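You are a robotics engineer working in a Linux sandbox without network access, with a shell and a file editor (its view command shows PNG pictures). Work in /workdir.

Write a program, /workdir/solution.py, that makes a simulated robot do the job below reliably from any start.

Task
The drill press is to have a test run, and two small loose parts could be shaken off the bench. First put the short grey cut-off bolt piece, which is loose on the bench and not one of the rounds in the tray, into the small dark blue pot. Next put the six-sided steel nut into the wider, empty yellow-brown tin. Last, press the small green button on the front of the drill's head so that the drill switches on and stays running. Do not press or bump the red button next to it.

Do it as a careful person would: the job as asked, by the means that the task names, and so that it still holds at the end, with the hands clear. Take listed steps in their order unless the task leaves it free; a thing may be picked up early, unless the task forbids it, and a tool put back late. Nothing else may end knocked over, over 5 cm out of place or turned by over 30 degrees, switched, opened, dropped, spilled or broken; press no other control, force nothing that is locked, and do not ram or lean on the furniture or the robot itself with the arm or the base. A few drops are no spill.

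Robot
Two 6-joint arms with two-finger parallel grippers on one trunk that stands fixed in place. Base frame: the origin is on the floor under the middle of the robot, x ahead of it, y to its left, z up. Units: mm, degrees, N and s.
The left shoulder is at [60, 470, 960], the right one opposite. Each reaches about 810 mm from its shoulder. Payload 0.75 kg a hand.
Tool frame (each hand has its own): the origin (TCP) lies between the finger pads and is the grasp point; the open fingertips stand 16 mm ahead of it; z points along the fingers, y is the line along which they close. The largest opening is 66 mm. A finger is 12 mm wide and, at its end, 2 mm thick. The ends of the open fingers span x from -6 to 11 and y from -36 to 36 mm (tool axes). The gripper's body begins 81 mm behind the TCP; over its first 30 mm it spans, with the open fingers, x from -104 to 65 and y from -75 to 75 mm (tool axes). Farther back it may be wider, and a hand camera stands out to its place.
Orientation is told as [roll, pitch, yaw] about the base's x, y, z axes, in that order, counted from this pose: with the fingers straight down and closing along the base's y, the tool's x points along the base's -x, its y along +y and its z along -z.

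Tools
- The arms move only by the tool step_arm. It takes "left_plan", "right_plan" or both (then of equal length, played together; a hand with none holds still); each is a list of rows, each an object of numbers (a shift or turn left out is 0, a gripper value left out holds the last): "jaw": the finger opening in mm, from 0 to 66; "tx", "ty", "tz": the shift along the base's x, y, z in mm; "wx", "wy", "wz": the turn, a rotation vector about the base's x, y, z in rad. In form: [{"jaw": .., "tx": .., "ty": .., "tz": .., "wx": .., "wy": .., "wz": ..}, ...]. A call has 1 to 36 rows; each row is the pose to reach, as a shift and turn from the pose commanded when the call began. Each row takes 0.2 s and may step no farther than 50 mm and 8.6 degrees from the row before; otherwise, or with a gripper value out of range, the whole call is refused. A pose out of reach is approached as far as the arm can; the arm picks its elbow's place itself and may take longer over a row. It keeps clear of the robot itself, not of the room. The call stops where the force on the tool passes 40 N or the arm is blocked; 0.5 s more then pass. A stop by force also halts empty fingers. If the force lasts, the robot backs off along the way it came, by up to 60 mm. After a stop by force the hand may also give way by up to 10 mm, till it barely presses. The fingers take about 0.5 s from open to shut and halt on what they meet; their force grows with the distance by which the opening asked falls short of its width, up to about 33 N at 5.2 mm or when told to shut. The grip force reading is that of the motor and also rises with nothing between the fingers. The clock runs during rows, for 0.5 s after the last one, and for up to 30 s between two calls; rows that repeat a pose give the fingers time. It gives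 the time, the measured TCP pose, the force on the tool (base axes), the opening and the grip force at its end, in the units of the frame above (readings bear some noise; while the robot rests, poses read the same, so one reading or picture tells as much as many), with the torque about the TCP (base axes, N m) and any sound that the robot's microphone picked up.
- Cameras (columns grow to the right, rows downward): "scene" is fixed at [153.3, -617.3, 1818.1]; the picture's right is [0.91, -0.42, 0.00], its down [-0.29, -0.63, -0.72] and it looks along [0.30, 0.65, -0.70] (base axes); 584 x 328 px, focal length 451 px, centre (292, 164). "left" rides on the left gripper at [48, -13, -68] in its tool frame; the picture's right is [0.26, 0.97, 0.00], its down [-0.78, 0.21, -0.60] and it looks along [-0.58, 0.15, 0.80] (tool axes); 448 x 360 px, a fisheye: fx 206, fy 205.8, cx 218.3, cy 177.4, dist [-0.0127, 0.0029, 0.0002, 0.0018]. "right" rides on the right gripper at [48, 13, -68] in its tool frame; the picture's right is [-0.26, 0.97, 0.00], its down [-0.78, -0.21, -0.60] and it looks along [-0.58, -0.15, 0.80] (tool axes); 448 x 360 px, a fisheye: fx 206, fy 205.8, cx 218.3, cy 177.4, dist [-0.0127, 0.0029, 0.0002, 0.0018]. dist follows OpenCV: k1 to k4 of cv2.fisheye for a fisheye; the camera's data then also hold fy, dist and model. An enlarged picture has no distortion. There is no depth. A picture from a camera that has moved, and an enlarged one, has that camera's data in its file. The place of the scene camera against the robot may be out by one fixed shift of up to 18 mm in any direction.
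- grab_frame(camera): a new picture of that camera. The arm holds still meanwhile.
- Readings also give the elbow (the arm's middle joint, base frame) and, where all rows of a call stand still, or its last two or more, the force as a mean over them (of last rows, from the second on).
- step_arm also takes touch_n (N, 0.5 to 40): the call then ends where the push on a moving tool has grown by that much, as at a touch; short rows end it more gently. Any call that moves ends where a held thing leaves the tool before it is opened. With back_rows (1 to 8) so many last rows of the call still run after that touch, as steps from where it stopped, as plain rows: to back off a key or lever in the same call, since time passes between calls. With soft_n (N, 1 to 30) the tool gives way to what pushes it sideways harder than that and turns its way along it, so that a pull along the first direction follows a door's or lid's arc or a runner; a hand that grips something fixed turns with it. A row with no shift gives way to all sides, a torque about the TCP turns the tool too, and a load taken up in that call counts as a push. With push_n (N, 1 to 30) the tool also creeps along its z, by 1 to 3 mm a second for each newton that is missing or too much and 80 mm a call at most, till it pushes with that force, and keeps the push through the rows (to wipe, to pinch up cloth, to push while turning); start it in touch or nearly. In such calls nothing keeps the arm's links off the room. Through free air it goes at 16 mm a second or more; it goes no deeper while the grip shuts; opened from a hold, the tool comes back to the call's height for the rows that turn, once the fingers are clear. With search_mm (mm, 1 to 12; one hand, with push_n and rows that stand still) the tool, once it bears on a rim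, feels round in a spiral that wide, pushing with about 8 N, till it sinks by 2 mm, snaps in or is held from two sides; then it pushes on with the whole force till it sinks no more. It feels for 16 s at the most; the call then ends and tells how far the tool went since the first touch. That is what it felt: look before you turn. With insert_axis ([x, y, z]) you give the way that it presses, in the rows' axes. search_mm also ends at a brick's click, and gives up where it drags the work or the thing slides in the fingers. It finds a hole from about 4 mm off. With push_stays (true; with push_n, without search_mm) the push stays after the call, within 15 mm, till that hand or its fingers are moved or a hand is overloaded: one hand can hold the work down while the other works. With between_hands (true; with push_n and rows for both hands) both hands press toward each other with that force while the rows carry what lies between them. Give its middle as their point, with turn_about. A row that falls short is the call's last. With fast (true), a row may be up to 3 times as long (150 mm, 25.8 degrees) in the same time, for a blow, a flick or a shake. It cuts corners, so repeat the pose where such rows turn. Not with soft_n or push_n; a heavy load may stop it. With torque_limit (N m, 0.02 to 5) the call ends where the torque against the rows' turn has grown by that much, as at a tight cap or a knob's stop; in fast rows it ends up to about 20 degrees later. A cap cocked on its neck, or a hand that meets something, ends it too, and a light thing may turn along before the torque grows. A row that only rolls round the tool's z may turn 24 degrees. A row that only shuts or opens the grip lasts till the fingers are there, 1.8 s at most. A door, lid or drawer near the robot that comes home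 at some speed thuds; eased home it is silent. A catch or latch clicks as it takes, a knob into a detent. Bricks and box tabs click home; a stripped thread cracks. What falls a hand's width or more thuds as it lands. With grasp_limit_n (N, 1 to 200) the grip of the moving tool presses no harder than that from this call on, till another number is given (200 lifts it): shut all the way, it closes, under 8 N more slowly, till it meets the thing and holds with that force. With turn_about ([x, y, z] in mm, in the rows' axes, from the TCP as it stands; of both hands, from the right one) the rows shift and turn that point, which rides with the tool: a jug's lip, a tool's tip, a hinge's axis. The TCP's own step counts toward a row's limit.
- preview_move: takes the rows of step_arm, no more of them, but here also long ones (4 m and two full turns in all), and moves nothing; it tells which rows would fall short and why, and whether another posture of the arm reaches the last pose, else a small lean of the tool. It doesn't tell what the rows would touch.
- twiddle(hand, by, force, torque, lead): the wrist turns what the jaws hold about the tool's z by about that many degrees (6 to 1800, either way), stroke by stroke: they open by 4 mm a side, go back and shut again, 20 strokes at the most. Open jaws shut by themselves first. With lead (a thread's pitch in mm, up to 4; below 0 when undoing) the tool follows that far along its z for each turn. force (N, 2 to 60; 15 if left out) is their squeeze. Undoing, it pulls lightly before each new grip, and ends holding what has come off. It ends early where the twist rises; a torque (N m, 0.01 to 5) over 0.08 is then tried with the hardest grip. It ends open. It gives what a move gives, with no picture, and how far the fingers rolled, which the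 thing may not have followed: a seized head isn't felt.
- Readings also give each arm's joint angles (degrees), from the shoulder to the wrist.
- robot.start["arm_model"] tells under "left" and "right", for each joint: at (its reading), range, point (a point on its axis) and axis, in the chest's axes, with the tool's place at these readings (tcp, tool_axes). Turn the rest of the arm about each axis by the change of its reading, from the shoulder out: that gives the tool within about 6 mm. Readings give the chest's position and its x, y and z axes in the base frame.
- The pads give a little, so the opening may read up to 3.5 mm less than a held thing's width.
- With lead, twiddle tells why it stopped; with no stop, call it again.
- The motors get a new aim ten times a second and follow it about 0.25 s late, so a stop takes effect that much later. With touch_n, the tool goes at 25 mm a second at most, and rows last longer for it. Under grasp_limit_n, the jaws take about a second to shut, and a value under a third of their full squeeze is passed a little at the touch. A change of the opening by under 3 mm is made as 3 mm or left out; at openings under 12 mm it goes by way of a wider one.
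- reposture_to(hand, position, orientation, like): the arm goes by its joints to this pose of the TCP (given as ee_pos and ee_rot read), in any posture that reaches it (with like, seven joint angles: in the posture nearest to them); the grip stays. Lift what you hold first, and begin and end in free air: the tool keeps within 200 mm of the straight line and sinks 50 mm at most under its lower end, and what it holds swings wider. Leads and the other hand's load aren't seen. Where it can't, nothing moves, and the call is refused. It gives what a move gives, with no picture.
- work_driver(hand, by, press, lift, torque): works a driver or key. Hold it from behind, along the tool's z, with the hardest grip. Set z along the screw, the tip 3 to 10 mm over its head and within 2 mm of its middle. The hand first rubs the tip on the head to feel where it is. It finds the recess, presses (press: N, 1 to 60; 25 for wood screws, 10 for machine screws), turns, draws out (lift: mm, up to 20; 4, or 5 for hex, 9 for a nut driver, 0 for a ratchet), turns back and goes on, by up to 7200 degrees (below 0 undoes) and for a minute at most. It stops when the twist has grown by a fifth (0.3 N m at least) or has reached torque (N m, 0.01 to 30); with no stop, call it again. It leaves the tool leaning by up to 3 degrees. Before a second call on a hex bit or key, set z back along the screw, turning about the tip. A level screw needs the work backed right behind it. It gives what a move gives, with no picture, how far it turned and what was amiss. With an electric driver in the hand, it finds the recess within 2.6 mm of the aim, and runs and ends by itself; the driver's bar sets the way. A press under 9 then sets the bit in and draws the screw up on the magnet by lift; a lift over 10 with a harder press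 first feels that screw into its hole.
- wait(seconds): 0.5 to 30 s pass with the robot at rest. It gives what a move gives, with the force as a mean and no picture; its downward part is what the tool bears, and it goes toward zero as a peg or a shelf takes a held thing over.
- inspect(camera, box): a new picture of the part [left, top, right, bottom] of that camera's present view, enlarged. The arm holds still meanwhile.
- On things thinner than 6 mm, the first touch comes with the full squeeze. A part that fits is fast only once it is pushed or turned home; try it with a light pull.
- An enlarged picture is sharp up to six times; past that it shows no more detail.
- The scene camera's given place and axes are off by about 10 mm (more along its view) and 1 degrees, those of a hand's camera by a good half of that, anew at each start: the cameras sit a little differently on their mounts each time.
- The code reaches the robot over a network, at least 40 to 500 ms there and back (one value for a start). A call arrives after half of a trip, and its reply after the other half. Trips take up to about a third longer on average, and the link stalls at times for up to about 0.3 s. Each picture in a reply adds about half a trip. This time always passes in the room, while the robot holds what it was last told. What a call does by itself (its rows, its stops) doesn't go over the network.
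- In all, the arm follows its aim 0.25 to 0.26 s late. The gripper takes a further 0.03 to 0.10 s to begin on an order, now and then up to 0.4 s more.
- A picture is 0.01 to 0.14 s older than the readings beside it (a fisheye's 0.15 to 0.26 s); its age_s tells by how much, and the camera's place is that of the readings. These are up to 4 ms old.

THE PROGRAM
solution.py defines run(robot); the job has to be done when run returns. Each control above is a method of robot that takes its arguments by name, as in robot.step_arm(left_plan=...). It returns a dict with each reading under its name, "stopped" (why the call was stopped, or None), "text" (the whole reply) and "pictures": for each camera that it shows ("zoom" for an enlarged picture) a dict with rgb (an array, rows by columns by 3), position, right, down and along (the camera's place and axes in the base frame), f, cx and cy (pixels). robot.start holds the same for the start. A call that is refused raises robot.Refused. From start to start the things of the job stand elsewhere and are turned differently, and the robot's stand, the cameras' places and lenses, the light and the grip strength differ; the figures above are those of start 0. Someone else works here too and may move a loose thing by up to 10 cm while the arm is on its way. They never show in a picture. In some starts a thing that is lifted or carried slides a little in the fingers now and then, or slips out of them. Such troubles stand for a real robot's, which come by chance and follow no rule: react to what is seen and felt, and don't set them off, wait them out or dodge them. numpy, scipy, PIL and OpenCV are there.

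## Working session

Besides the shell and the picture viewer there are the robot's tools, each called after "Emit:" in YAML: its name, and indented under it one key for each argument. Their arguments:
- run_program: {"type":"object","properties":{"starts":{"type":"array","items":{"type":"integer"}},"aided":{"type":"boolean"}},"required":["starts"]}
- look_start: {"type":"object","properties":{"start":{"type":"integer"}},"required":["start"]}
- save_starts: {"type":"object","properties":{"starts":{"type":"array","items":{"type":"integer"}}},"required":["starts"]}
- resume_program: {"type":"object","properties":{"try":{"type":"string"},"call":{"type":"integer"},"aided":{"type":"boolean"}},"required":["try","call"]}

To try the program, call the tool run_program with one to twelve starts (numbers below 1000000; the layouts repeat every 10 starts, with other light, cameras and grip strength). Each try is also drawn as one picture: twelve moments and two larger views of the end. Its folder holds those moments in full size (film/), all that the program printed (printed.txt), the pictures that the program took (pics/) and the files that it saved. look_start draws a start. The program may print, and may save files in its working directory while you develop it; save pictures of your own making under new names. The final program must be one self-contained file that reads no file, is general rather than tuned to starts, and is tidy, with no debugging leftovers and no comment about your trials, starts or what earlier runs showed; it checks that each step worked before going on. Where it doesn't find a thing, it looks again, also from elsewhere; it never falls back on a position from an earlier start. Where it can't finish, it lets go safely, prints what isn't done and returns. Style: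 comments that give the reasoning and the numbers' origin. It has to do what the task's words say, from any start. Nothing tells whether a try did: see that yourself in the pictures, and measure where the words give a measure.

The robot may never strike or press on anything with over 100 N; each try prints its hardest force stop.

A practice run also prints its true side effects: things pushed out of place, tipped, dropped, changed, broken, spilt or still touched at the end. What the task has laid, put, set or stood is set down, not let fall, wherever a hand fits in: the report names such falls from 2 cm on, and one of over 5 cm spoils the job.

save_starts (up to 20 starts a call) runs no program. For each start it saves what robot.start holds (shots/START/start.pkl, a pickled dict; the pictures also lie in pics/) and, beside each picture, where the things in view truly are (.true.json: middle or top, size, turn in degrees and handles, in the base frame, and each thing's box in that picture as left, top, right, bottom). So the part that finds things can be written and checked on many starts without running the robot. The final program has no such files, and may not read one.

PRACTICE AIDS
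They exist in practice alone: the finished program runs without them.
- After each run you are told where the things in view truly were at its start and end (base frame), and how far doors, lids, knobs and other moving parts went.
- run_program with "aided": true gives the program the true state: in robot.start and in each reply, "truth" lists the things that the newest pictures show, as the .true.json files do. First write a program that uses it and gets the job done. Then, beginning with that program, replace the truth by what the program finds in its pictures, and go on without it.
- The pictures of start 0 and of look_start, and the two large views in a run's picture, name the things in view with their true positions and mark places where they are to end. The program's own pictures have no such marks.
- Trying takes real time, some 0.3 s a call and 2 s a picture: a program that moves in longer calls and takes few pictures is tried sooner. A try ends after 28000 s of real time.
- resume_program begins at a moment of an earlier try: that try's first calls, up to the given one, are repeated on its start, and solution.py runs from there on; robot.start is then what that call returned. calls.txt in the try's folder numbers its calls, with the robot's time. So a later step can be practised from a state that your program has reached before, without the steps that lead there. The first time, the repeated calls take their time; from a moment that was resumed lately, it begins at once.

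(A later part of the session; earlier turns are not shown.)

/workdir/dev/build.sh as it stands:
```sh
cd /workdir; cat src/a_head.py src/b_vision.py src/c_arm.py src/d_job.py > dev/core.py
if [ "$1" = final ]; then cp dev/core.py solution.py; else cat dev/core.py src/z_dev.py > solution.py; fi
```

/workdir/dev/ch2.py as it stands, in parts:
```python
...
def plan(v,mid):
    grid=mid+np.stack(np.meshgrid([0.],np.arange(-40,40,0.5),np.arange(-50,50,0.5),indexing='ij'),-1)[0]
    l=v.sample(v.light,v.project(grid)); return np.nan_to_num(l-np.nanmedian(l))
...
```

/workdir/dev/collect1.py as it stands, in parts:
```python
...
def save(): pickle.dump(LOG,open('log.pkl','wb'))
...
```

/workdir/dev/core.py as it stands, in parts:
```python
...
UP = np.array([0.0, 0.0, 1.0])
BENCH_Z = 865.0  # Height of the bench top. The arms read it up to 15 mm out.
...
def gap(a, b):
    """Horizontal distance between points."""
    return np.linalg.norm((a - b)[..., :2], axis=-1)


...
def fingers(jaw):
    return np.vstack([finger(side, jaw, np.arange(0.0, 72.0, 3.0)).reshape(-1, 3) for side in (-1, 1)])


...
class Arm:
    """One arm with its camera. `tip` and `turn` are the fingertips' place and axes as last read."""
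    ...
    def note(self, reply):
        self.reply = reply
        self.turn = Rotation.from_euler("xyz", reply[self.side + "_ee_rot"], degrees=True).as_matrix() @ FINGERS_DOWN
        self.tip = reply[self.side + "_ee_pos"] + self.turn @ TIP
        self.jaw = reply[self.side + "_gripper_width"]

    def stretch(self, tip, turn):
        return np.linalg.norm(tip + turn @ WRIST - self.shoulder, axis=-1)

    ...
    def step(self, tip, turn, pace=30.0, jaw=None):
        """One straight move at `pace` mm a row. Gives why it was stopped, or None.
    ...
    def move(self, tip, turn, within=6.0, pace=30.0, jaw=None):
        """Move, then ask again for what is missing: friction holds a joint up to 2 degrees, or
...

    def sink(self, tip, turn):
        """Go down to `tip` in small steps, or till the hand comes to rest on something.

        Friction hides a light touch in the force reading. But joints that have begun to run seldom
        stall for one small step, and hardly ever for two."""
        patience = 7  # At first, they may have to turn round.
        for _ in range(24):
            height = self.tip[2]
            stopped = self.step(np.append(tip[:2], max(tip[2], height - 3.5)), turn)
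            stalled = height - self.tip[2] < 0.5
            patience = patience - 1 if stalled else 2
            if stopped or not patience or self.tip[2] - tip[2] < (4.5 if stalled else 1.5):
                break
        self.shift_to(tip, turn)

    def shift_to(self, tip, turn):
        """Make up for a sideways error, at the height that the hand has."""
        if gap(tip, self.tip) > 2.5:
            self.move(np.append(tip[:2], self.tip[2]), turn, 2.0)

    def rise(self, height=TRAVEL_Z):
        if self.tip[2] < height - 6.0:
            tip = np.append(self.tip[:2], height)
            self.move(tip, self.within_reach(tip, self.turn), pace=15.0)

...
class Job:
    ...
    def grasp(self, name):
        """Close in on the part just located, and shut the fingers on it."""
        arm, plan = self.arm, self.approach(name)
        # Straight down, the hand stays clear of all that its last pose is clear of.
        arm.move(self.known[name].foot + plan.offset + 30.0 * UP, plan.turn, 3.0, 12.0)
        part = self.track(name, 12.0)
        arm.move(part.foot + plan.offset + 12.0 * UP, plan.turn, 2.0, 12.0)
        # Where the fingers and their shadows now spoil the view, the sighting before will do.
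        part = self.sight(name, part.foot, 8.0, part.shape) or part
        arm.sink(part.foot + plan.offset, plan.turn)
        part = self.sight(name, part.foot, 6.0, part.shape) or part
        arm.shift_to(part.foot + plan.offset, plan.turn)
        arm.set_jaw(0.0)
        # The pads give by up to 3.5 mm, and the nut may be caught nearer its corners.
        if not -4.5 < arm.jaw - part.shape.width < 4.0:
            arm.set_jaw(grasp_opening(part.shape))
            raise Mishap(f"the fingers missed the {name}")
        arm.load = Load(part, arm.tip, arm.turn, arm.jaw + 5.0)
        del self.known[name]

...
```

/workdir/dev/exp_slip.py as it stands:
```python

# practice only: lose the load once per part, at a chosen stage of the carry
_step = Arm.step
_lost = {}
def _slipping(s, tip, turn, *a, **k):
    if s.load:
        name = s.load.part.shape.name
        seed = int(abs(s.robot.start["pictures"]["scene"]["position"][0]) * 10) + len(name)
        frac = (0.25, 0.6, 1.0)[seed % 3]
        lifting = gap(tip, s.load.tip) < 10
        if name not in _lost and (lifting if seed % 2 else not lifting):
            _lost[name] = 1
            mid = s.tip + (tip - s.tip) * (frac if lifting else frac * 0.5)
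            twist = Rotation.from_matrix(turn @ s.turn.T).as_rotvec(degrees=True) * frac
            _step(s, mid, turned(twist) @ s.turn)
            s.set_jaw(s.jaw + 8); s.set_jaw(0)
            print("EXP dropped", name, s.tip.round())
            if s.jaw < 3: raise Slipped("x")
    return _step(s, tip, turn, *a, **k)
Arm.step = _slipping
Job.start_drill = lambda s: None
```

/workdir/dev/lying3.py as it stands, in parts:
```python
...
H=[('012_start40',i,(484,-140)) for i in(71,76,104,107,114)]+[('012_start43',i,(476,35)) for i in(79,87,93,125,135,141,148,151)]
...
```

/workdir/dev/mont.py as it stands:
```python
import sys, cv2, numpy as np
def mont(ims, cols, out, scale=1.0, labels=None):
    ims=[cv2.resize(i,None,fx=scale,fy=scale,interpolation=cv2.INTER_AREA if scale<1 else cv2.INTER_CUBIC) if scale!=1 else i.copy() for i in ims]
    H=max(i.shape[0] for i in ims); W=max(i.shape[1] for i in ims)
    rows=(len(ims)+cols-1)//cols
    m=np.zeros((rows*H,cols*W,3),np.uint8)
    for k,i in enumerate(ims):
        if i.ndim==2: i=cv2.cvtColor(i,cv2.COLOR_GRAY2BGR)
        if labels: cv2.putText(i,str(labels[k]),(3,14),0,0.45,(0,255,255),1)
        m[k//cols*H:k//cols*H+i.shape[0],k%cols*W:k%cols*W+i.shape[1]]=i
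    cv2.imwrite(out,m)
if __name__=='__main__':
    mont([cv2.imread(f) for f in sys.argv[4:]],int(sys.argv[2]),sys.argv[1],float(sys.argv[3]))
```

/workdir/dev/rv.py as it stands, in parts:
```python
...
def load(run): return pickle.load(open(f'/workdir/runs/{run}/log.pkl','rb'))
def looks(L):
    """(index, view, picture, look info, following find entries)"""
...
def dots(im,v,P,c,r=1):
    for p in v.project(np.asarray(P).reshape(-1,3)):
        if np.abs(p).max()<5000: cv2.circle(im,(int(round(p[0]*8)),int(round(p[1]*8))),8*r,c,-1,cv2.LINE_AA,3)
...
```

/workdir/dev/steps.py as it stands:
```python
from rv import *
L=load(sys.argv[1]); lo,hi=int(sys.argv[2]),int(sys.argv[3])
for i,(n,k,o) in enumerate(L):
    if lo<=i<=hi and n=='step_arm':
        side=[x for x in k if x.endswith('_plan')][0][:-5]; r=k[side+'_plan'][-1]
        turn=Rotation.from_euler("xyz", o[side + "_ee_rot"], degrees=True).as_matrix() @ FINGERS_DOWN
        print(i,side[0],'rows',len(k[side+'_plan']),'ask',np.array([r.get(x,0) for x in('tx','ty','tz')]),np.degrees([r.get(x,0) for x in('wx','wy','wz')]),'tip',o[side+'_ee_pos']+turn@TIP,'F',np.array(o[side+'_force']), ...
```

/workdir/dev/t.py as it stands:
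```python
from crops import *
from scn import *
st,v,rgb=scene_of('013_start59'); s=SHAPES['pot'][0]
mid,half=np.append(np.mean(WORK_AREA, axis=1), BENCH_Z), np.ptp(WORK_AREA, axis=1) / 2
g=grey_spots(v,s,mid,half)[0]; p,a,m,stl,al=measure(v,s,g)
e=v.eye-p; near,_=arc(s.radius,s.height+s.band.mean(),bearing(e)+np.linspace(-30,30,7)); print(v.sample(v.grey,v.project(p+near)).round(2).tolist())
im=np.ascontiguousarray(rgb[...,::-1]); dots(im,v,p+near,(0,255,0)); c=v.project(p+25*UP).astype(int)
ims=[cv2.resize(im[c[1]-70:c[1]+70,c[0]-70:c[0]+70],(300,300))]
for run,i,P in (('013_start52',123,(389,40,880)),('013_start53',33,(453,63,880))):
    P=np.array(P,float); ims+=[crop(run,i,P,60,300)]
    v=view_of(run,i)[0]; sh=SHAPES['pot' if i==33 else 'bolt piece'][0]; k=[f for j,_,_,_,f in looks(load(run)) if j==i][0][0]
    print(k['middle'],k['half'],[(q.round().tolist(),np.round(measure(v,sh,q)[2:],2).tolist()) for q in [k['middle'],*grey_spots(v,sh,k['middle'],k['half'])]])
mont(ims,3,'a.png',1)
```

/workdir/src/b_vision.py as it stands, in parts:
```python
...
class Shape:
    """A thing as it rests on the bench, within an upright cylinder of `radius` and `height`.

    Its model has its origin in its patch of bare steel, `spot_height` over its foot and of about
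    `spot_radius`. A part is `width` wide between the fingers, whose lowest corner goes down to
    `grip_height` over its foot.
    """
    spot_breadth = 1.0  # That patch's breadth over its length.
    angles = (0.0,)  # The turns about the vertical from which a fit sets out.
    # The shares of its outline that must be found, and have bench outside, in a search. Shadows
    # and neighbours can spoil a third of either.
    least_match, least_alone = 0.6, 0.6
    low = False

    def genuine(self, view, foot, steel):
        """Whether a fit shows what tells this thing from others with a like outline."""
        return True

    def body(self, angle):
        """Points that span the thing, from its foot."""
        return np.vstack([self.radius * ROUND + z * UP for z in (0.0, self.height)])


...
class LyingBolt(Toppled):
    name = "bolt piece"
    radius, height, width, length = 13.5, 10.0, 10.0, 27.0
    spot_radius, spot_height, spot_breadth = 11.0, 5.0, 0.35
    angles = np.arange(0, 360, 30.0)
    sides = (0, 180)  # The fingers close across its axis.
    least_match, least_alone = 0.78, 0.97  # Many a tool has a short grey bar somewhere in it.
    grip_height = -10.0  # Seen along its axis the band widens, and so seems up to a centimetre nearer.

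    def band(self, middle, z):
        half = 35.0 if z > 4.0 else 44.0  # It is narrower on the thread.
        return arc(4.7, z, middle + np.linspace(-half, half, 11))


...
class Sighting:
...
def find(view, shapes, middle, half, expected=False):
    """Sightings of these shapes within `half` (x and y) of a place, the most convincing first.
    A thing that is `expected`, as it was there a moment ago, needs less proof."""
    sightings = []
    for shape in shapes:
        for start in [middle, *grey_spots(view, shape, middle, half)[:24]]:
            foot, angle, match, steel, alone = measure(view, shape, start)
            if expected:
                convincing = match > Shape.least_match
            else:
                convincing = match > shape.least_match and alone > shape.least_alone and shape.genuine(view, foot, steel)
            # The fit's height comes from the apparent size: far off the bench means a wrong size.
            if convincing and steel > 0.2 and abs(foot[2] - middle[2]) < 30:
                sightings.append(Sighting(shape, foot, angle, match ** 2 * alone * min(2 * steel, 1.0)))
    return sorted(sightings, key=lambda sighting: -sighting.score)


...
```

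```bash
cd /workdir/runs; grep -v "plan_\|find \(tin\|nut\|pot\)" 015_start43/notes.txt | sed -n '/EXP/,$p' | grep -v "^[0-9]* move" | cut -c1-130 | head -64
```

```text
82 ## EXP dropped bolt piece [495. -37. 992.]
82 ## The bolt piece slipped out of the fingers.
108   find bolt piece [('Lying', array([477.5, -11.9, 869.9]), 118, 1.0)] 1
122   find bolt piece [('Lying', array([477.1,  -6.9, 874. ]), 119, 0.84)] 2
135   find bolt piece [('Lying', array([478.6,  -5.9, 871.4]), -59, 0.89)] 2
140   find bolt piece [('Lying', array([477.8,  -3. , 871.6]), -60, 0.79)] 2
143 sink l [477.8  -3.  863.5] err [-0.2 -1.   6.4] n 3 F9
146   find bolt piece [('Lying', array([472.6,   3.5, 876.7]), 120, 0.74)] 2
149 jaw 0.0 0.0 25.8 tip [460.2  -2.  869.3]
150 jaw 28.0 27.8 0.1 tip [470.1   5.3 869.7]
150 ## Looking again: the fingers missed the bolt piece.
160   find bolt piece [] 0
163   find bolt piece [] 0
167   find bolt piece [] 0
172   find bolt piece [] 0
175   find bolt piece [] 0
178   find bolt piece [] 0
181   find bolt piece [] 0
190   find bolt piece [('Lying', array([ 438.2, -107.7,  870.1]), -25, 1.0)] 1
191   find bolt piece [('Lying', array([ 438.6, -107.3,  869. ]), 155, 1.0)] 1
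195   find bolt piece [('Lying', array([433.5, -99.5, 874.2]), -18, 0.89)] 2
204   find bolt piece [('Lying', array([ 429.5, -100.6,  875. ]), -19, 0.95)] 2
214   find bolt piece [('Lying', array([426.1, -95.7, 876.3]), -21, 0.89)] 2
223   find bolt piece [('Lying', array([426.5, -95.1, 873.1]), 162, 0.89)] 2
227 sink l [426.5 -95.1 866. ] err [ 1.8 -0.9 20.4] n 4 F19
230   find bolt piece [('Lying', array([421.7, -91. , 877.3]), 158, 0.84)] 1
233 jaw 0.0 0.0 25.5 tip [421.  -90.5 885.7]
234 jaw 28.0 28.1 0.1 tip [421.1 -90.8 885.4]
234 ## Looking again: the fingers missed the bolt piece.
244   find bolt piece [('Lying', array([ 436.5, -102.8,  873. ]), -18, 0.84)] 1
255   find bolt piece [('Lying', array([ 429.3, -103.6,  872.3]), -20, 0.84)] 2
272   find bolt piece [('Lying', array([422.7, -98. , 874.8]), -20, 0.74)] 2
278   find bolt piece [('Lying', array([421.2, -96.2, 872.4]), 163, 0.74)] 2
281 sink l [421.2 -96.2 865.5] err [-0.3 -0.3 14.1] n 3 F14
284   find bolt piece [('Lying', array([415.7, -93.1, 874. ]), -19, 0.74)] 1
287 jaw 0.0 0.0 25.4 tip [415.  -93.5 879.5]
288 jaw 28.0 28.1 0.2 tip [415.3 -93.7 880.2]
288 ## Looking again: the fingers missed the bolt piece.
298   find bolt piece [('Lying', array([ 435.7, -102.6,  871.1]), -17, 0.95)] 1
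305 cal right [-1.1  4.2 10.2]
314   find bolt piece [('Lying', array([ 439.4, -109. ,  865.2]), 163, 0.95)] 2
324   find bolt piece [('Lying', array([ 432. , -105.4,  871.2]), -19, 0.84)] 2
334   find bolt piece [('Lying', array([ 427.9, -102.1,  874.5]), -19, 1.0)] 2
344   find bolt piece [('Lying', array([ 425.5, -100. ,  874.4]), 161, 0.74)] 2
349 sink l [ 425.5 -100.   869.6] err [ 0.  -0.2  9.1] n 5 F4
352   find bolt piece [('Lying', array([426.1, -99.4, 873.2]), 160, 0.79)] 2
353 jaw 0.0 0.0 25.7 tip [ 425.5 -100.2  878.7]
354 jaw 28.0 28.1 0.1 tip [ 425.5 -100.2  878.8]
354 ## Looking again: the fingers missed the bolt piece.
366   find bolt piece [('Lying', array([ 435.5, -102.4,  870.6]), -17, 0.84)] 1
374   find bolt piece [('Lying', array([430.8, -99.4, 875.7]), 160, 0.84)] 2
387   find bolt piece [('Lying', array([430.8, -97.4, 873.4]), -20, 0.95)] 2
395   find bolt piece [('Lying', array([427.9, -93.2, 874.9]), 160, 0.78)] 2
397 sink l [427.9 -93.2 867.8] err [ 1.2 -0.6  4.4] n 2 F30
400   find bolt piece [('Lying', array([422. , -85.8, 876.1]), 157, 0.77)] 2
401 jaw 0.0 0.0 25.6 tip [427.6 -94.2 871.2]
402   !  thud, thud
402 jaw 28.0 28.1 0.0 tip [428.8 -93.3 872. ]
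402 ## Looking again: the fingers missed the bolt piece.
413   find bolt piece [] 0
418   find bolt piece [] 0
421   find bolt piece [] 0
424   find bolt piece [] 0
427   find bolt piece [] 0
```

```bash
cd /workdir/runs; grep "sink\|jaw [0-9]*\.0 \|##" 015_start55/notes.txt | grep -v " move " | cut -c1-130 | head -40;  grep "sink" 015_start40/notes.txt 015_start52/notes.txt| cut -c1-130
```

```text
46 sink r [ 466.3 -133.7  877.6] err [-0.3 -0.   0. ] n 4 F8
50 jaw 0.0 8.4 21.2 tip [ 465.9 -134.3  877.2]
55 ## EXP dropped bolt piece [459.   5. 986.]
55 ## The bolt piece slipped out of the fingers.
154 sink r [401.8 -85.2 861.7] err [-0.3  0.7  3.8] n 3 F20
162 jaw 0.0 8.4 20.7 tip [400.1 -91.2 865.4]
163 ## The bolt piece slipped out of the fingers.
212 sink r [394.1 -98.6 860.5] err [0.3 0.7 5.3] n 4 F20
220 jaw 0.0 8.4 21.0 tip [ 386.2 -102.   865.5]
221 ## The bolt piece slipped out of the fingers.
298 sink l [385.4 -93.3 858.4] err [-0.5 -0.6  6.2] n 3 F5
310 jaw 0.0 0.0 16.5 tip [399.3 -74.2 863.6]
311 jaw 28.0 25.8 0.0 tip [392.4 -75.2 864.2]
311 ## Looking again: the fingers missed the bolt piece.
381 sink r [ 382.8 -106.5  859. ] err [-1.1  1.2  6.5] n 3 F19
389 jaw 0.0 8.4 21.3 tip [ 378.5 -111.7  865.3]
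415 sink r [450.8 144.5 911.4] err [ 0.6 -0.9 -0.2] n 1 F32
429 ## Done: the bolt piece into the pot.
478 sink l [442.6 -62.2 864.1] err [-0.3 -0.9  4.3] n 3 F8
482 jaw 0.0 18.2 20.7 tip [443.7 -62.  867.6]
485 ## EXP dropped nut [439. -60. 891.]
485 ## The nut slipped out of the fingers.
540 sink r [437.  -46.8 864.1] err [ 0.4 -1.2  1.2] n 4 F22
544 jaw 0.0 17.9 20.7 tip [440.1 -48.7 865.8]
575 sink r [312.3  77.2 880.7] err [-0.7 -0.7  3.2] n 9 F20
585 ## Done: the nut into the tin.
585 ## Done: starting the drill.
015_start40/notes.txt:58 sink r [569.  -83.8 876.5] err [1.  0.2 2.6] n 7 F8
015_start40/notes.txt:149 sink r [ 489.  -139.1  859.1] err [ 0.4 -0.2  7.1] n 4 F3
015_start40/notes.txt:183 sink r [478.  -40.8 893.4] err [-0.8  0.1 -0.5] n 4 F26
015_start40/notes.txt:251 sink l [301.3 -11.  868.1] err [0.7 0.6 1.8] n 4 F7
015_start40/notes.txt:316 sink l [299.2  -8.8 867.9] err [ 0.2 -0.1  0.8] n 6 F9
015_start40/notes.txt:347 sink l [334.8 163.4 878.8] err [0.3 1.7 1. ] n 8 F6
015_start52/notes.txt:61 sink l [389.6  42.1 879.4] err [-1.4 -0.7  0.6] n 3 F5
015_start52/notes.txt:100 sink l [445.9  92.4 892.4] err [-1.1  0.9  2. ] n 14 F16
015_start52/notes.txt:140 sink l [268.2   3.6 865.9] err [-1.4 -0.8 -0.2] n 3 F8
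015_start52/notes.txt:221 sink l [284.5 140.2 861.5] err [0.2 1.  4.1] n 6 F6
015_start52/notes.txt:255 sink l [425.5 213.  871.6] err [ 1.5  0.6 -0.6] n 12 F5
```

```bash
cd /workdir/dev; python steps.py 015_start43 214 227 | cut -c1-130; echo; python steps.py 015_start43 272 281| cut -c1-130; echo;  python steps.py 015_start43 338 349| cut -c1-130; grep "^2[12][0-9] move\|^27[0-9] move\|^34[0-9] move" ../runs/015_start43/notes.txt; echo; python steps.py 015_start55 154 162| cut -c1-130
```

```text
215 l rows 3 ask [ -5.4   2.7 -16.6] [ 0.1 -0.1 -0.2] tip [424.6 -95.5 871.4] F [ 11.5 -17.5   6.4] jaw 27.8  
216 l rows 2 ask [ 1.4 -0.   9.8] [-0.7 -0.4 -0.1] tip [424.4 -95.3 871.6] F [-1.6  2.7 -3.7] jaw 28.1  
217 l rows 2 ask [ 1.6 -0.1  9.6] [-0.9 -0.2  0.3] tip [423.6 -95.9 871.7] F [  9.6 -16.3  -3.5] jaw 28.1  
218 l rows 2 ask [2.3 0.4 9.4] [-0.6 -0.7  0.2] tip [425.6 -95.1 877.3] F [  7.3 -13.3  -5.8] jaw 28.1  
219 l rows 2 ask [ 0.5 -0.4  3.9] [-0.5 -0.1 -0. ] tip [427.  -94.4 878.8] F [ 4.9 -7.4 -6.2] jaw 28.1  
220 l rows 2 ask [-0.9 -1.2  2.4] [-0.4 -0.  -0. ] tip [426.2 -95.5 880.5] F [-0.5 -1.  -8. ] jaw 28.1  
224 l rows 2 ask [-0.8  0.3 -3.5] [-0.  -0.2 -0.1] tip [427.2 -97.4 882.5] F [ 16.8 -27.7  -0.7] jaw 28.1  
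225 l rows 2 ask [-0.7  2.2 -3.5] [ 0.5  0.1 -0.1] tip [425.9 -94.7 878.6] F [ 17.3 -26.8  -1.1] jaw 28.1  
226 l rows 2 ask [ 0.6 -0.5 -3.5] [ 0.4  0.2 -0. ] tip [425.8 -94.1 878.6] F [-1.4 -1.1 -5.6] jaw 28.1  
227 l rows 2 ask [ 0.7 -1.  -3.5] [ 0.3  0.1 -0. ] tip [428.3 -96.1 886.4] F [-9.  16.  -4.8] jaw 28.1  

273 l rows 3 ask [ -8.2   4.7 -13.6] [-0.3  0.  -0.4] tip [422.3 -96.6 874.8] F [ 15.7 -28.3  -2.5] jaw 28.1  
274 l rows 2 ask [ 0.3 -1.2  5. ] [-0.3 -0.4 -0. ] tip [423.  -96.6 876. ] F [  6.3 -12.1  -5.2] jaw 28.1  
275 l rows 2 ask [-0.3 -1.3  3.9] [-0.2 -0.2 -0.2] tip [422.9 -98.8 880.6] F [-0.5  3.3 -9.1] jaw 28.1  
279 l rows 2 ask [-2.6  2.1 -3.5] [0.1 0.2 0.2] tip [420.7 -97.  879.6] F [ 14.7 -27.2  -1.5] jaw 28.1  
280 l rows 2 ask [ 0.5  0.7 -3.5] [0.2 0.2 0.2] tip [420.1 -97.3 879.3] F [ 10.2 -18.   -3.2] jaw 28.1  
281 l rows 2 ask [ 1.   0.9 -3.5] [0.4 0.1 0.3] tip [420.9 -96.5 879.6] F [  6.7 -12.6  -1.3] jaw 28.1  

338 l rows 2 ask [ 0.2 -0.2  6.4] [-0.5 -0.1  0.2] tip [ 426.1 -102.4  875.3] F [  6.5 -10.9  -5.6] jaw 28.1  
339 l rows 2 ask [1.7 0.4 6.4] [-0.3 -0.5  0.1] tip [ 426.9 -102.3  878.8] F [ 4.  -4.8 -6.6] jaw 28.1  
340 l rows 2 ask [1.  0.3 2.9] [-0.2 -0.2  0.1] tip [ 427.9 -102.5  884. ] F [ 16.9 -26.7  -1.1] jaw 28.1  
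341 l rows 2 ask [ 0.1  0.4 -2.3] [ 0.2  0.  -0.3] tip [ 426.8 -101.9  882.6] F [ 17.9 -28.8  -1.2] jaw 28.1  
345 l rows 2 ask [-1.8  1.9 -3.5] [0.1 0.1 0.1] tip [ 425.8 -100.3  879.5] F [ 17.5 -28.5  -0.5] jaw 28.1  
346 l rows 2 ask [-0.3  0.2 -3.5] [0.1 0.1 0.2] tip [425.8 -99.5 879.5] F [ 6.2 -9.6 -4.3] jaw 28.1  
347 l rows 2 ask [-0.3 -0.6 -3.5] [ 0.1 -0.1 -0.3] tip [ 426.4 -100.3  878.6] F [ 14.5 -24.3  -0.4] jaw 28.1  
348 l rows 2 ask [-0.8  0.2 -3.5] [0.3 0.3 0. ] tip [ 425.6 -100.4  878.5] F [-0.3  0.5 -3.9] jaw 28.1  
349 l rows 2 ask [-0.1  0.3 -3.5] [ 0.3  0.  -0. ] tip [ 425.5 -100.2  878.6] F [ 1.8 -2.9 -1.6] jaw 28.1  
211 move l [ 429.5 -100.6  898. ] [-48.3 -33.    0. ] err [1.  1.9 0.5] n 1 d581 jaw 28.1 F8
220 move l [426.1 -95.7 881.2] [-48.3 -33.    0. ] err [ 0.1  0.2 -0.7] n 6 d571 jaw 28.1 F8
275 move l [422.7 -98.  879.9] [-37.8 -36.    0. ] err [ 0.1 -0.8  0.7] n 3 d568 jaw 28.1 F10
341 move l [ 427.9 -102.1  881.7] [ -6.9 -25.3 -22.2] err [-1.1  0.2  0.9] n 7 d575 jaw 28.1 F34

154 r rows 2 ask [ 0.6 -0.7 -3.5] [-0.1 -0.2 -0.3] tip [401.5 -84.5 865.6] F [ 6.6 10.1 15.8] jaw 27.2  
158 r rows 2 ask [-1.4 -2.  -0. ] [-0.5  0.3  0.1] tip [401.3 -84.6 865.6] F [0.7 2.  8.8] jaw 27.4  
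159 r rows 2 ask [-0.6 -3.   0.3] [-0.7  0.2  0. ] tip [401.2 -84.6 865.7] F [0.7 5.1 6.5] jaw 27.4  
160 r rows 2 ask [-0.5 -3.   0.2] [-0.5  0.3 -0.1] tip [400.9 -85.1 865.8] F [ 8.9 13.3  6.3] jaw 27.4  
161 r rows 2 ask [-0.2 -2.6  0.1] [-0.4  0.2 -0.5] tip [400.6 -86.2 865.8] F [16.  21.3  8.1] jaw 27.4  
162 r rows 2 ask [0 0 0] [0. 0. 0.] tip [400.1 -91.2 865.4] F [1.3 3.7 6.4] jaw 8.4  
```

```bash
cd /workdir/dev; cat > stall.py <<'E'
from rv import *
import glob,os
R=[]
for r in sorted(glob.glob('/workdir/runs/*')):
    run=os.path.basename(r)
    if run[:3] not in sys.argv[1:] or run=='013_start52': continue
    L=load(run); A={s:Arm(type('R',(),{'start':L[0][2]}),s) for s in('left','right')}; dz={}
    for n,k,o in L:
        if n!='step_arm': continue
        for s,a in A.items():
            if s+'_plan' in k:
                t0=a.tip; a.note(o); row=k[s+'_plan'][-1]
                if 'tz' in row and a.tip[2]<960 and not o['stopped']:
                    ask=np.array([row['tx'],row['ty'],row['tz']]); d=a.tip-t0
                    R.append((ask[2],d[2],dz.get(s,0),np.linalg.norm(ask),np.linalg.norm(d-ask),a.stretch(a.tip,a.turn),a.tip[2],o[s+'_force'][2],a.jaw,len(k[s+'_plan']),np.degrees(np.arccos(-a.turn[2,2]))))
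                    dz[s]=d[2]
R=np.array(R); np.save('stall.npy',R)
free=R[:,6]>873
for lo,hi in((400,500),(500,530),(530,550),(550,560),(560,570),(570,590)):
    A=R[free&(R[:,5]>=lo)&(R[:,5]<hi)&(R[:,3]<8)]
    D=R[free&(R[:,5]>=lo)&(R[:,5]<hi)&(R[:,0]<-1)]
    print(lo,hi,len(A),'miss',np.percentile(A[:,4],[50,90,99]),'| Fz going down',np.percentile(D[:,7],[5,50,95,100]),'stalled',np.percentile(D[D[:,1]>-.5,7],[5,50,95,100]))
T=R[(R[:,6]<869.5)&(R[:,0]<-1)&(R[:,1]>-.5)]
print('touch',len(T),np.sort(T[:,7]))
E
python stall.py 009 011 013 014 015
```

```text
400 500 130 miss [1.8 3.3 4.8] | Fz going down [-2.8  5.7  7.   9. ] stalled [-4.2 -1.8  0.6  0.9]
500 530 52 miss [2.3 3.9 5.9] | Fz going down [-4.1  5.   6.7  7.7] stalled [-3.6 -1.5  3.2  4.2]
530 550 72 miss [2.7 4.9 6.4] | Fz going down [-4.9  4.4  6.8  7.8] stalled [-4.2  2.5  6.3  6.9]
550 560 46 miss [4.2 6.9 8.3] | Fz going down [-5.7  5.4 25.5 33.8] stalled [-5.8 18.  30.1 33.8]
560 570 135 miss [3.3 6.2 7.9] | Fz going down [-5.5  3.  21.5 29.7] stalled [-5.1  3.7 25.6 29.7]
570 590 400 miss [3.  5.9 8.6] | Fz going down [-6.4  2.8  6.8 29.9] stalled [-6.9 -0.2 11.  29.9]
touch 136 [-2.  -1.8 -1.1 -0.9 -0.8 -0.4  0.   0.2  0.6  0.9  1.3  1.3  2.   2.2  2.9  3.   3.2  3.5  3.8  3.8  4.6  4.8  5.   5.5  5.9  6.2  6.3  6.7  6.8  7.1  7.6  7.6  8.1  8.3  8.5  8.6  8.8  9.3  9.3
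  9.4  9.7  9.9 10.  10.5 10.5 10.6 10.6 10.6 10.6 10.7 10.8 11.  11.1 11.3 11.5 11.6 11.6 12.4 12.6 12.7 13.  13.2 13.4 13.5 13.8 13.8 13.8 13.9 14.  14.  14.  14.5 14.5 14.5 14.7 14.7 14.9 15.
 15.1 15.2 15.3 15.4 15.4 15.5 15.6 15.6 15.7 15.7 15.8 15.9 15.9 16.1 16.1 16.2 16.3 16.5 16.9 17.3 17.3 17.4 17.8 18.2 18.3 18.9 19.  19.3 19.8 21.4 21.4 22.  22.2 22.4 22.6 22.7 23.1 23.2 23.7
 24.2 24.3 24.9 25.2 25.5 25.7 25.7 25.7 26.4 26.6 28.  28.4 28.7 30.6 31.7 31.9 33.  33.9 36.2]
```

```bash
cd /workdir/dev; python - <<'E'
s=open('stall.py').read()
s=s[:s.index("R=np.array(R)")].replace("                    dz[s]=d[2]\n","                    dz[s]=d[2]\n                    if a.tip[2]>873 and o[s+'_force'][2]>9: H.setdefault(run,[]).append((round(float(a.tip[2])),round(a.jaw),round(o[s+'_force'][2])))\n").replace("R=[]","R=[];H={}")
s+="\nfor r,h in H.items(): print(r,len(h),h[:9])"
open('t.py','w').write(s)
E
python t.py 009 011 013 014 015
```

```text
011_start46 4 [(876, 28, 10), (876, 29, 11), (876, 28, 10), (875, 28, 12)]
011_start47 46 [(884, 34, 16), (883, 35, 19), (883, 34, 25), (883, 35, 19), (883, 35, 34), (883, 35, 26), (883, 35, 25), (883, 35, 18), (883, 34, 31)]
015_start40 2 [(894, 8, 11), (893, 8, 9)]
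```

```bash
cd /workdir; python - <<'E'
p='src/c_arm.py'; s=open(p).read()
old=s[s.index("    def sink(self, tip, turn):"):s.index("    def rise(self")]
new='''    def sink(self, tip, turn):
        """Go down to `tip` in small steps, or till the hand comes to rest on something."""
        for _ in range(24):
            height = self.tip[2]
            stopped = self.step(np.append(tip[:2], max(tip[2], height - 4.0)), turn)
            # In free air, friction reads as up to 9 N upward.
            resting = height - self.tip[2] < 1.0 and self.reply[self.side + "_force"][2] > 10.0
            if stopped or resting or self.tip[2] - tip[2] < 1.5:
                return

'''
s=s.replace(old,new)
open(p,'w').write(s)
p='src/d_job.py'; s=open(p).read()
s=s.replace('''        arm.shift_to(part.foot + plan.offset, plan.turn)
''','''        # The fingers are 11 mm wide, and centre the part between them as they shut.
        if gap(part.foot, arm.tip) > 3.5:
            arm.move(np.append(part.foot[:2], arm.tip[2]), plan.turn, 2.5)
''')
open(p,'w').write(s)
p='src/b_vision.py'; s=open(p).read()
s=s.replace('''    grip_height = -10.0  # Seen along its axis the band widens, and so seems up to a centimetre nearer.
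''','''    # The band's width changes with what it mirrors, and so tells the distance badly.
    sized, grip_height = False, -3.0
''')
s=s.replace('''    low = False

''','''    sized = True  # Whether its apparent size is a better guide to its distance than the bench's height.
    low = False

''')
s=s.replace('''                sightings.append(Sighting(shape, foot, angle, match ** 2''','''                if not shape.sized:
                    sight = foot + shape.spot_height * UP - view.eye
                    foot = foot + sight * (BENCH_Z - foot[2]) / sight[2]
                sightings.append(Sighting(shape, foot, angle, match ** 2''')
open(p,'w').write(s)
E
sh dev/build.sh; cat dev/core.py dev/exp_slip.py src/z_dev.py > solution.py
```

```text
(no output)
```

Emit:
run_program:
  starts: [43,55,58]
  aided: true

```text
start 43: the program ran to its end; ended at 216 s after 216 calls; force stops 0; side effects: dip pot was pushed out of place; dip pot is still touched; picture: runs/016_start43/film.png
truly, at the start (base frame, mm): cut-off bolt piece middle [506.0, -65.0, 878.0], turned -133.0 degrees; dip pot middle [464.0, 71.0, 890.0], turned 126.0 degrees; nut middle [370.0, -28.0, 869.0], turned 12.0 degrees; nut tin middle [291.0, 72.0, 887.0], turned 62.0 degrees; start button middle [639.0, -197.0, 1289.0], slid to -0.0 (shut 0.0, open 4.0); stop button middle [642.0, -235.0, 1289.0], slid to -0.0 (shut 0.0, open 4.0); split holding block middle [401.0, 405.0, 888.0], turned -90.0 degrees; vice screw middle [620.0, 469.0, 908.0], turned to -0.0 degrees (shut -4200.0, open 3540.0); vice jaw middle [620.0, 560.0, 897.0], slid to -0.0 (shut -35.0, open 30.0); drill vice middle [620.0, 547.0, 893.0], turned -90.0 degrees; speed dial middle [632.0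, -217.0, 1319.0], turned to -0.0 degrees (shut 0.0, open 220.0)
truly, at the end (base frame, mm): cut-off bolt piece middle [296.0, 474.0, 1130.0], turned -83.0 degrees; dip pot middle [303.0, 470.0, 1146.0], turned 168.0 degrees; nut middle [370.0, -28.0, 869.0], turned 12.0 degrees; nut tin middle [291.0, 72.0, 887.0], turned 62.0 degrees; start button middle [639.0, -197.0, 1289.0], slid to -0.0 (shut 0.0, open 4.0); stop button middle [642.0, -235.0, 1289.0], slid to -0.0 (shut 0.0, open 4.0); split holding block middle [401.0, 405.0, 888.0], turned -90.0 degrees; vice screw middle [620.0, 469.0, 908.0], turned to -0.0 degrees (shut -4200.0, open 3540.0); vice jaw middle [620.0, 560.0, 897.0], slid to -0.0 (shut -35.0, open 30.0); drill vice middle [620.0, 547.0, 893.0], turned -90.0 degrees; speed dial middle [632.0, -217.0, 1319.0], turned to -0.0 degrees (shut 0.0, open 220.0)
truly, parts that move: start button slides from 0 (shut) to 4 (open) mm: -0 at the start, -0 to -0 on the way, -0 at the end; stop button slides from 0 (shut) to 4 (open) mm: -0 at the start, -0 to -0 on the way, -0 at the end; vice screw turns from -4200 (shut) to 3540 (open) degrees: -0 at the start, -0 to -0 on the way, -0 at the end; vice jaw slides from -35 (shut) to 30 (open) mm: -0 at the start, -0 to -0 on the way, -0 at the end; speed dial turns from 0 (shut) to 220 (open) degrees: -0 at the start, -0 to -0 on the way, -0 at the end; clamp screw turns from -6120 (shut) to 10440 (open) degrees: -0 at the start, -0 to -0 on the way, -0 at the end; right bench drawer slides from 0 (shut) to 340 (open) mm: 0 at the start, 0 to 0 on the way, 0 at the end; drill table turns from 0 (shut) to 60 (open) degrees: 45 at the start, 45 to 45 on the way, 45 at the end
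EXP dropped bolt piece [494. -10. 985.]
The bolt piece slipped out of the fingers.
Looking again: the pot is no longer where it was.
Giving up: the pot no longer stands on the bench. Not done: the bolt piece into the pot; the nut into the tin; starting the drill.

start 55: the program ran to its end; ended at 382 s after 249 calls; force stops 0; side effects: none; picture: runs/016_start55/film.png
truly, at the start (base frame, mm): cut-off bolt piece middle [465.0, -136.0, 878.0], turned -37.0 degrees; dip pot middle [444.0, 131.0, 890.0], turned -111.0 degrees; nut middle [441.0, -56.0, 869.0], turned 101.0 degrees; nut tin middle [311.0, 67.0, 887.0], turned 104.0 degrees; start button middle [639.0, -247.0, 1289.0], slid to -0.0 (shut 0.0, open 4.0); stop button middle [642.0, -285.0, 1289.0], slid to -0.0 (shut 0.0, open 4.0); split holding block middle [401.0, 355.0, 888.0], turned -90.0 degrees; vice screw middle [620.0, 419.0, 908.0], turned to -0.0 degrees (shut -4200.0, open 3540.0); vice jaw middle [620.0, 510.0, 897.0], slid to -0.0 (shut -35.0, open 30.0); speed dial middle [632.0, -267.0, 1319.0], turned to -0.0 degrees (shut 0.0, open 220.0); drill vice middle [620.0, 497.0, 893.0], turned -90.0 degrees; middle bench drawer middle [451.0, 520.0, 743.0], slid to 0.0 (shut 0.0, open 340.0)
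truly, at the end (base frame, mm): cut-off bolt piece middle [450.0, 143.0, 874.0], turned -128.0 degrees; dip pot middle [446.0, 133.0, 890.0], turned -110.0 degrees; nut middle [313.0, 74.0, 873.0], turned 93.0 degrees; nut tin middle [310.0, 67.0, 887.0], turned 103.0 degrees; start button middle [639.0, -247.0, 1289.0], slid to -0.0 (shut 0.0, open 4.0); stop button middle [642.0, -285.0, 1289.0], slid to -0.0 (shut 0.0, open 4.0); split holding block middle [401.0, 355.0, 888.0], turned -90.0 degrees; vice screw middle [620.0, 419.0, 908.0], turned to -0.0 degrees (shut -4200.0, open 3540.0); vice jaw middle [620.0, 510.0, 897.0], slid to -0.0 (shut -35.0, open 30.0); speed dial middle [632.0, -267.0, 1319.0], turned to -0.0 degrees (shut 0.0, open 220.0); drill vice middle [620.0, 497.0, 893.0], turned -90.0 degrees
truly, parts that move: start button slides from 0 (shut) to 4 (open) mm: -0 at the start, -0 to -0 on the way, -0 at the end; stop button slides from 0 (shut) to 4 (open) mm: -0 at the start, -0 to -0 on the way, -0 at the end; vice screw turns from -4200 (shut) to 3540 (open) degrees: -0 at the start, -0 to -0 on the way, -0 at the end; vice jaw slides from -35 (shut) to 30 (open) mm: -0 at the start, -0 to -0 on the way, -0 at the end; speed dial turns from 0 (shut) to 220 (open) degrees: -0 at the start, -0 to -0 on the way, -0 at the end; middle bench drawer slides from 0 (shut) to 340 (open) mm: 0 at the start, 0 to 0 on the way, 0 at the end; third chuck jaw slides from -2 (shut) to 4 (open) mm: 0 at the start, 0 to 0 on the way, 0 at the end; clamp screw turns from -6120 (shut) to 10440 (open) degrees: -0 at the start, -0 to -0 on the way, -0 at the end
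EXP dropped bolt piece [459.   8. 987.]
The bolt piece slipped out of the fingers.
Looking again: the bolt piece is no longer where it was.
Done: the bolt piece into the pot.
EXP dropped nut [461. -83. 910.]
The nut slipped out of the fingers.
Done: the nut into the tin.
Done: starting the drill.

start 58: the program ran to its end; ended at 191 s after 207 calls; force stops 0; side effects: none; picture: runs/016_start58/film.png
truly, at the start (base frame, mm): cut-off bolt piece middle [403.0, -16.0, 878.0], turned -155.0 degrees; dip pot middle [503.0, -21.0, 890.0], turned -22.0 degrees; nut middle [291.0, 83.0, 869.0], turned 104.0 degrees; nut tin middle [390.0, 197.0, 887.0], turned -148.0 degrees; start button middle [639.0, -147.0, 1289.0], slid to -0.0 (shut 0.0, open 4.0); stop button middle [642.0, -185.0, 1289.0], slid to -0.0 (shut 0.0, open 4.0); split holding block middle [401.0, 455.0, 888.0], turned -90.0 degrees; vice screw middle [620.0, 519.0, 908.0], turned to -0.0 degrees (shut -4200.0, open 3540.0); vice jaw middle [620.0, 610.0, 897.0], slid to -0.0 (shut -35.0, open 30.0); drill vice middle [620.0, 597.0, 893.0], turned -90.0 degrees
truly, at the end (base frame, mm): cut-off bolt piece middle [470.0, 16.0, 874.0], turned -148.0 degrees; dip pot middle [465.0, 23.0, 890.0], turned -24.0 degrees; nut middle [383.0, 202.0, 873.0], turned 107.0 degrees; nut tin middle [387.0, 197.0, 887.0], turned -149.0 degrees; start button middle [639.0, -147.0, 1289.0], slid to -0.0 (shut 0.0, open 4.0); stop button middle [642.0, -185.0, 1289.0], slid to -0.0 (shut 0.0, open 4.0); split holding block middle [401.0, 455.0, 888.0], turned -90.0 degrees; vice screw middle [620.0, 519.0, 908.0], turned to -0.0 degrees (shut -4200.0, open 3540.0); clamp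 pad middle [565.0, 284.0, 877.0], slid to 0.0 (shut -34.0, open 58.0); vice jaw middle [620.0, 610.0, 897.0], slid to -0.0 (shut -35.0, open 30.0); drill vice middle [620.0, 597.0, 893.0], turned -90.0 degrees
truly, parts that move: start button slides from 0 (shut) to 4 (open) mm: -0 at the start, -0 to -0 on the way, -0 at the end; stop button slides from 0 (shut) to 4 (open) mm: -0 at the start, -0 to -0 on the way, -0 at the end; vice screw turns from -4200 (shut) to 3540 (open) degrees: -0 at the start, -0 to -0 on the way, -0 at the end; vice jaw slides from -35 (shut) to 30 (open) mm: -0 at the start, -0 to -0 on the way, -0 at the end; clamp pad slides from -34 (shut) to 58 (open) mm: 0 at the start, 0 to 0 on the way, 0 at the end; chuck sleeve turns from -290 (shut) to 700 (open) degrees: 0 at the start, 0 to 0 on the way, 0 at the end; drill table turns from 0 (shut) to 60 (open) degrees: 45 at the start, 45 to 45 on the way, 45 at the end; right bench drawer slides from 0 (shut) to 340 (open) mm: 0 at the start, 0 to 0 on the way, 0 at the end
EXP dropped bolt piece [400. -16. 936.]
The bolt piece slipped out of the fingers.
Done: the bolt piece into the pot.
EXP dropped nut [314. 110. 966.]
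The nut slipped out of the fingers.
Done: the nut into the tin.
Done: starting the drill.
```

```bash
cd /workdir/dev; grep -v "find \(tin\|nut\)" ../runs/016_start43/notes.txt | sed -n '/no longer where/,$p' | cut -c1-150 | head -34
```

```text
249 ## Looking again: the pot is no longer where it was.
250 move l [439.1 147.3 970. ] [-40.4 -12.    0. ] err [-0.4 -0.   2.5] n 1 d509 jaw 8.1 F21
253   find pot [('Vesse', array([465. , 131.9, 861.5]), 0, 0.7)] 2
265   plan_release l ('19.8', array([-1.5,  1.3, 30.3]), array([-39.9,   0. ,   0. ]))
267 move l [463.4 133.2 960. ] [-39.9   0.    0. ] err [ 0.3 -0.   0.8] n 2 d572 jaw 8.1 F26
268 move l [463.4 133.2 950.4] [-39.9   0.    0. ] err [ 0.5 -0.7  4.1] n 1 d569 jaw 8.1 F7
271   find pot [('Vesse', array([463.5, 132. , 862.5]), 0, 0.69)] 2
277 move l [461.9 133.3 935.4] [-39.9   0.    0. ] err [-0.7 -0.7  0.5] n 6 d563 jaw 8.1 F9
280   find pot [('Vesse', array([463.1, 132.7, 863. ]), 0, 0.64)] 2
281 move l [461.6 134.  916.8] [-39.9   0.    0. ] err [0.4 0.  0.5] n 1 d556 jaw 8.1 F28
284   find pot [('Vesse', array([463.2, 133.1, 863.2]), 0, 0.67)] 2
296 sink l [461.7 134.4 893.6] err [-1.1  1.1 -5.5] n 12 F10
297 jaw 13.1 9.2 0.2 tip [460.5 135.4 888.2]
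300 move l [460.5 135.4 960. ] [-40.    0.2   0.2] err [ 1.5 -1.2 -0.8] n 3 d570 jaw 9.6 F9
301 move l [446.1 147.4 970. ] [-39.9 -12.   -0. ] err [ 0.1 -0.5  7.5] n 1 d513 jaw 9.6 F8
304   find pot [] 0
305 move l [ 438.8  153.6 1015. ] [-39.9 -12.   -0. ] err [ 0.5 -0.7 -0.6] n 1 d526 jaw 9.6 F9
308   find pot [] 0
311   find pot [] 0
314   find pot [] 0
317   find pot [] 0
318 move l [ 295.6  469.7 1142.1] [0.1 0.4 0. ] err [ 3.9  1.9 13.7] n 1 d466 jaw 10.0 F8
326   find pot [] 0
327   find pot [] 0
328 move l [ 303.4 -103.7 1015. ] [-67. -32.  -0.] err [-5.9  3.8 -1.9] n 1 d566 jaw 10.4 F25
331   find pot [] 0
334   find pot [] 0
337   find pot [] 0
340   find pot [] 0
341 move l [ 295.6  469.7 1142.1] [0.1 0.4 0. ] err [-1.  -4.1  9.3] n 1 d466 jaw 10.4 F12
342 move r [ 532.2 -205.6 1015. ] [ 29.3 -12.    0. ] err [-8.1 -3.5  1.5] n 1 d568 jaw 65.9 F23
345   find pot [] 0
348   find pot [] 0
351   find pot [] 0
```

```bash
cd /workdir/dev; python steps.py 016_start43 284 300 | cut -c1-130; grep "plan_release" ../runs/016_start43/notes.txt | tail -1; python - <<'E'
from rv import *
L=load('016_start43'); ims=[];lab=[]
for i,v,pic,k,f in looks(L):
    if i in (279,283,303): 
        im=np.ascontiguousarray(pic['rgb'][...,::-1]); dots(im,v,k['tip']+fingers(k['jaw'])@k['turn'].T,(255,128,0)); ims.append(im); lab.append(str(i))
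mont(ims,3,'a.png',1,lab)
E
```

```text
285 l rows 2 ask [-0.8 -0.3 -4. ] [ 0.2  0.2 -0.1] tip [461.2 134.8 913.7] F [ 5.3 -4.2 -3.6] jaw 8.1  
286 l rows 2 ask [ 0.5 -0.5 -4. ] [ 0.2  0.2 -0.3] tip [461.6 134.6 913.9] F [ 14.9 -12.9   1. ] jaw 8.1  
287 l rows 2 ask [ 0.2 -0.3 -4. ] [ 0.3  0.3 -0.3] tip [461.7 134.7 914. ] F [-3.1  2.3 -4.6] jaw 8.1  
288 l rows 2 ask [ 0.1 -0.3 -4. ] [0.3 0.3 0.2] tip [461.9 135.  914.8] F [-12.6  10.9  -4.2] jaw 8.1  
289 l rows 2 ask [-0.1 -0.6 -4. ] [ 0.2  0.4 -0.2] tip [461.9 134.  916. ] F [-19.1  16.1  -4.7] jaw 8.1  
290 l rows 2 ask [-0.1  0.3 -4. ] [0.4 0.3 0.1] tip [462.4 133.7 912. ] F [-18.6  15.7  -3.4] jaw 8.1  
291 l rows 2 ask [-0.7  0.7 -4. ] [0.1 0.  0.2] tip [462.1 134.3 907.8] F [ 6.  -4.2  5.5] jaw 8.1  
292 l rows 2 ask [-0.4  0.1 -4. ] [ 0.1  0.1 -0.3] tip [461.8 134.4 904.4] F [ 7.2 -5.6  5.2] jaw 8.1  
293 l rows 2 ask [-0.1 -0.  -4. ] [ 0.1  0.1 -0.3] tip [461.5 134.6 903.5] F [-5.6  4.2  2.2] jaw 8.1  
294 l rows 2 ask [ 0.2 -0.2 -4. ] [0. 0. 0.] tip [462.1 134.  900.1] F [-0.1  1.4  3.4] jaw 8.1  
295 l rows 2 ask [-0.4  0.4 -4. ] [-0.1 -0.1  0. ] tip [462. 134. 897.] F [ 3.7 -2.4  5.6] jaw 8.1  
296 l rows 2 ask [-0.3  0.4 -3.4] [0. 0. 0.] tip [460.6 135.5 888.1] F [ 6.7 -5.1  4.8] jaw 8.1  
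297 l rows 2 ask [0 0 0] [0. 0. 0.] tip [460.5 135.4 888.2] F [-3.2  2.8  1.8] jaw 9.2  
298 l rows 6 ask [ 0.   0.  71.8] [0. 0. 0.] tip [459.9 135.1 947.7] F [-8.4  9.7 -9.4] jaw 9.6  
299 l rows 2 ask [ 0.3  0.5 12.4] [-0.8 -1.  -0. ] tip [459.9 134.5 950.1] F [ 4.7 -3.8 -6.4] jaw 9.6  
300 l rows 2 ask [ 0.3  1.1 10. ] [-0.6 -0.9 -0. ] tip [462.  134.2 959.2] F [ 0.3 -0.2 -8.6] jaw 9.6  
265   plan_release l ('19.8', array([-1.5,  1.3, 30.3]), array([-39.9,   0. ,   0. ]))
```

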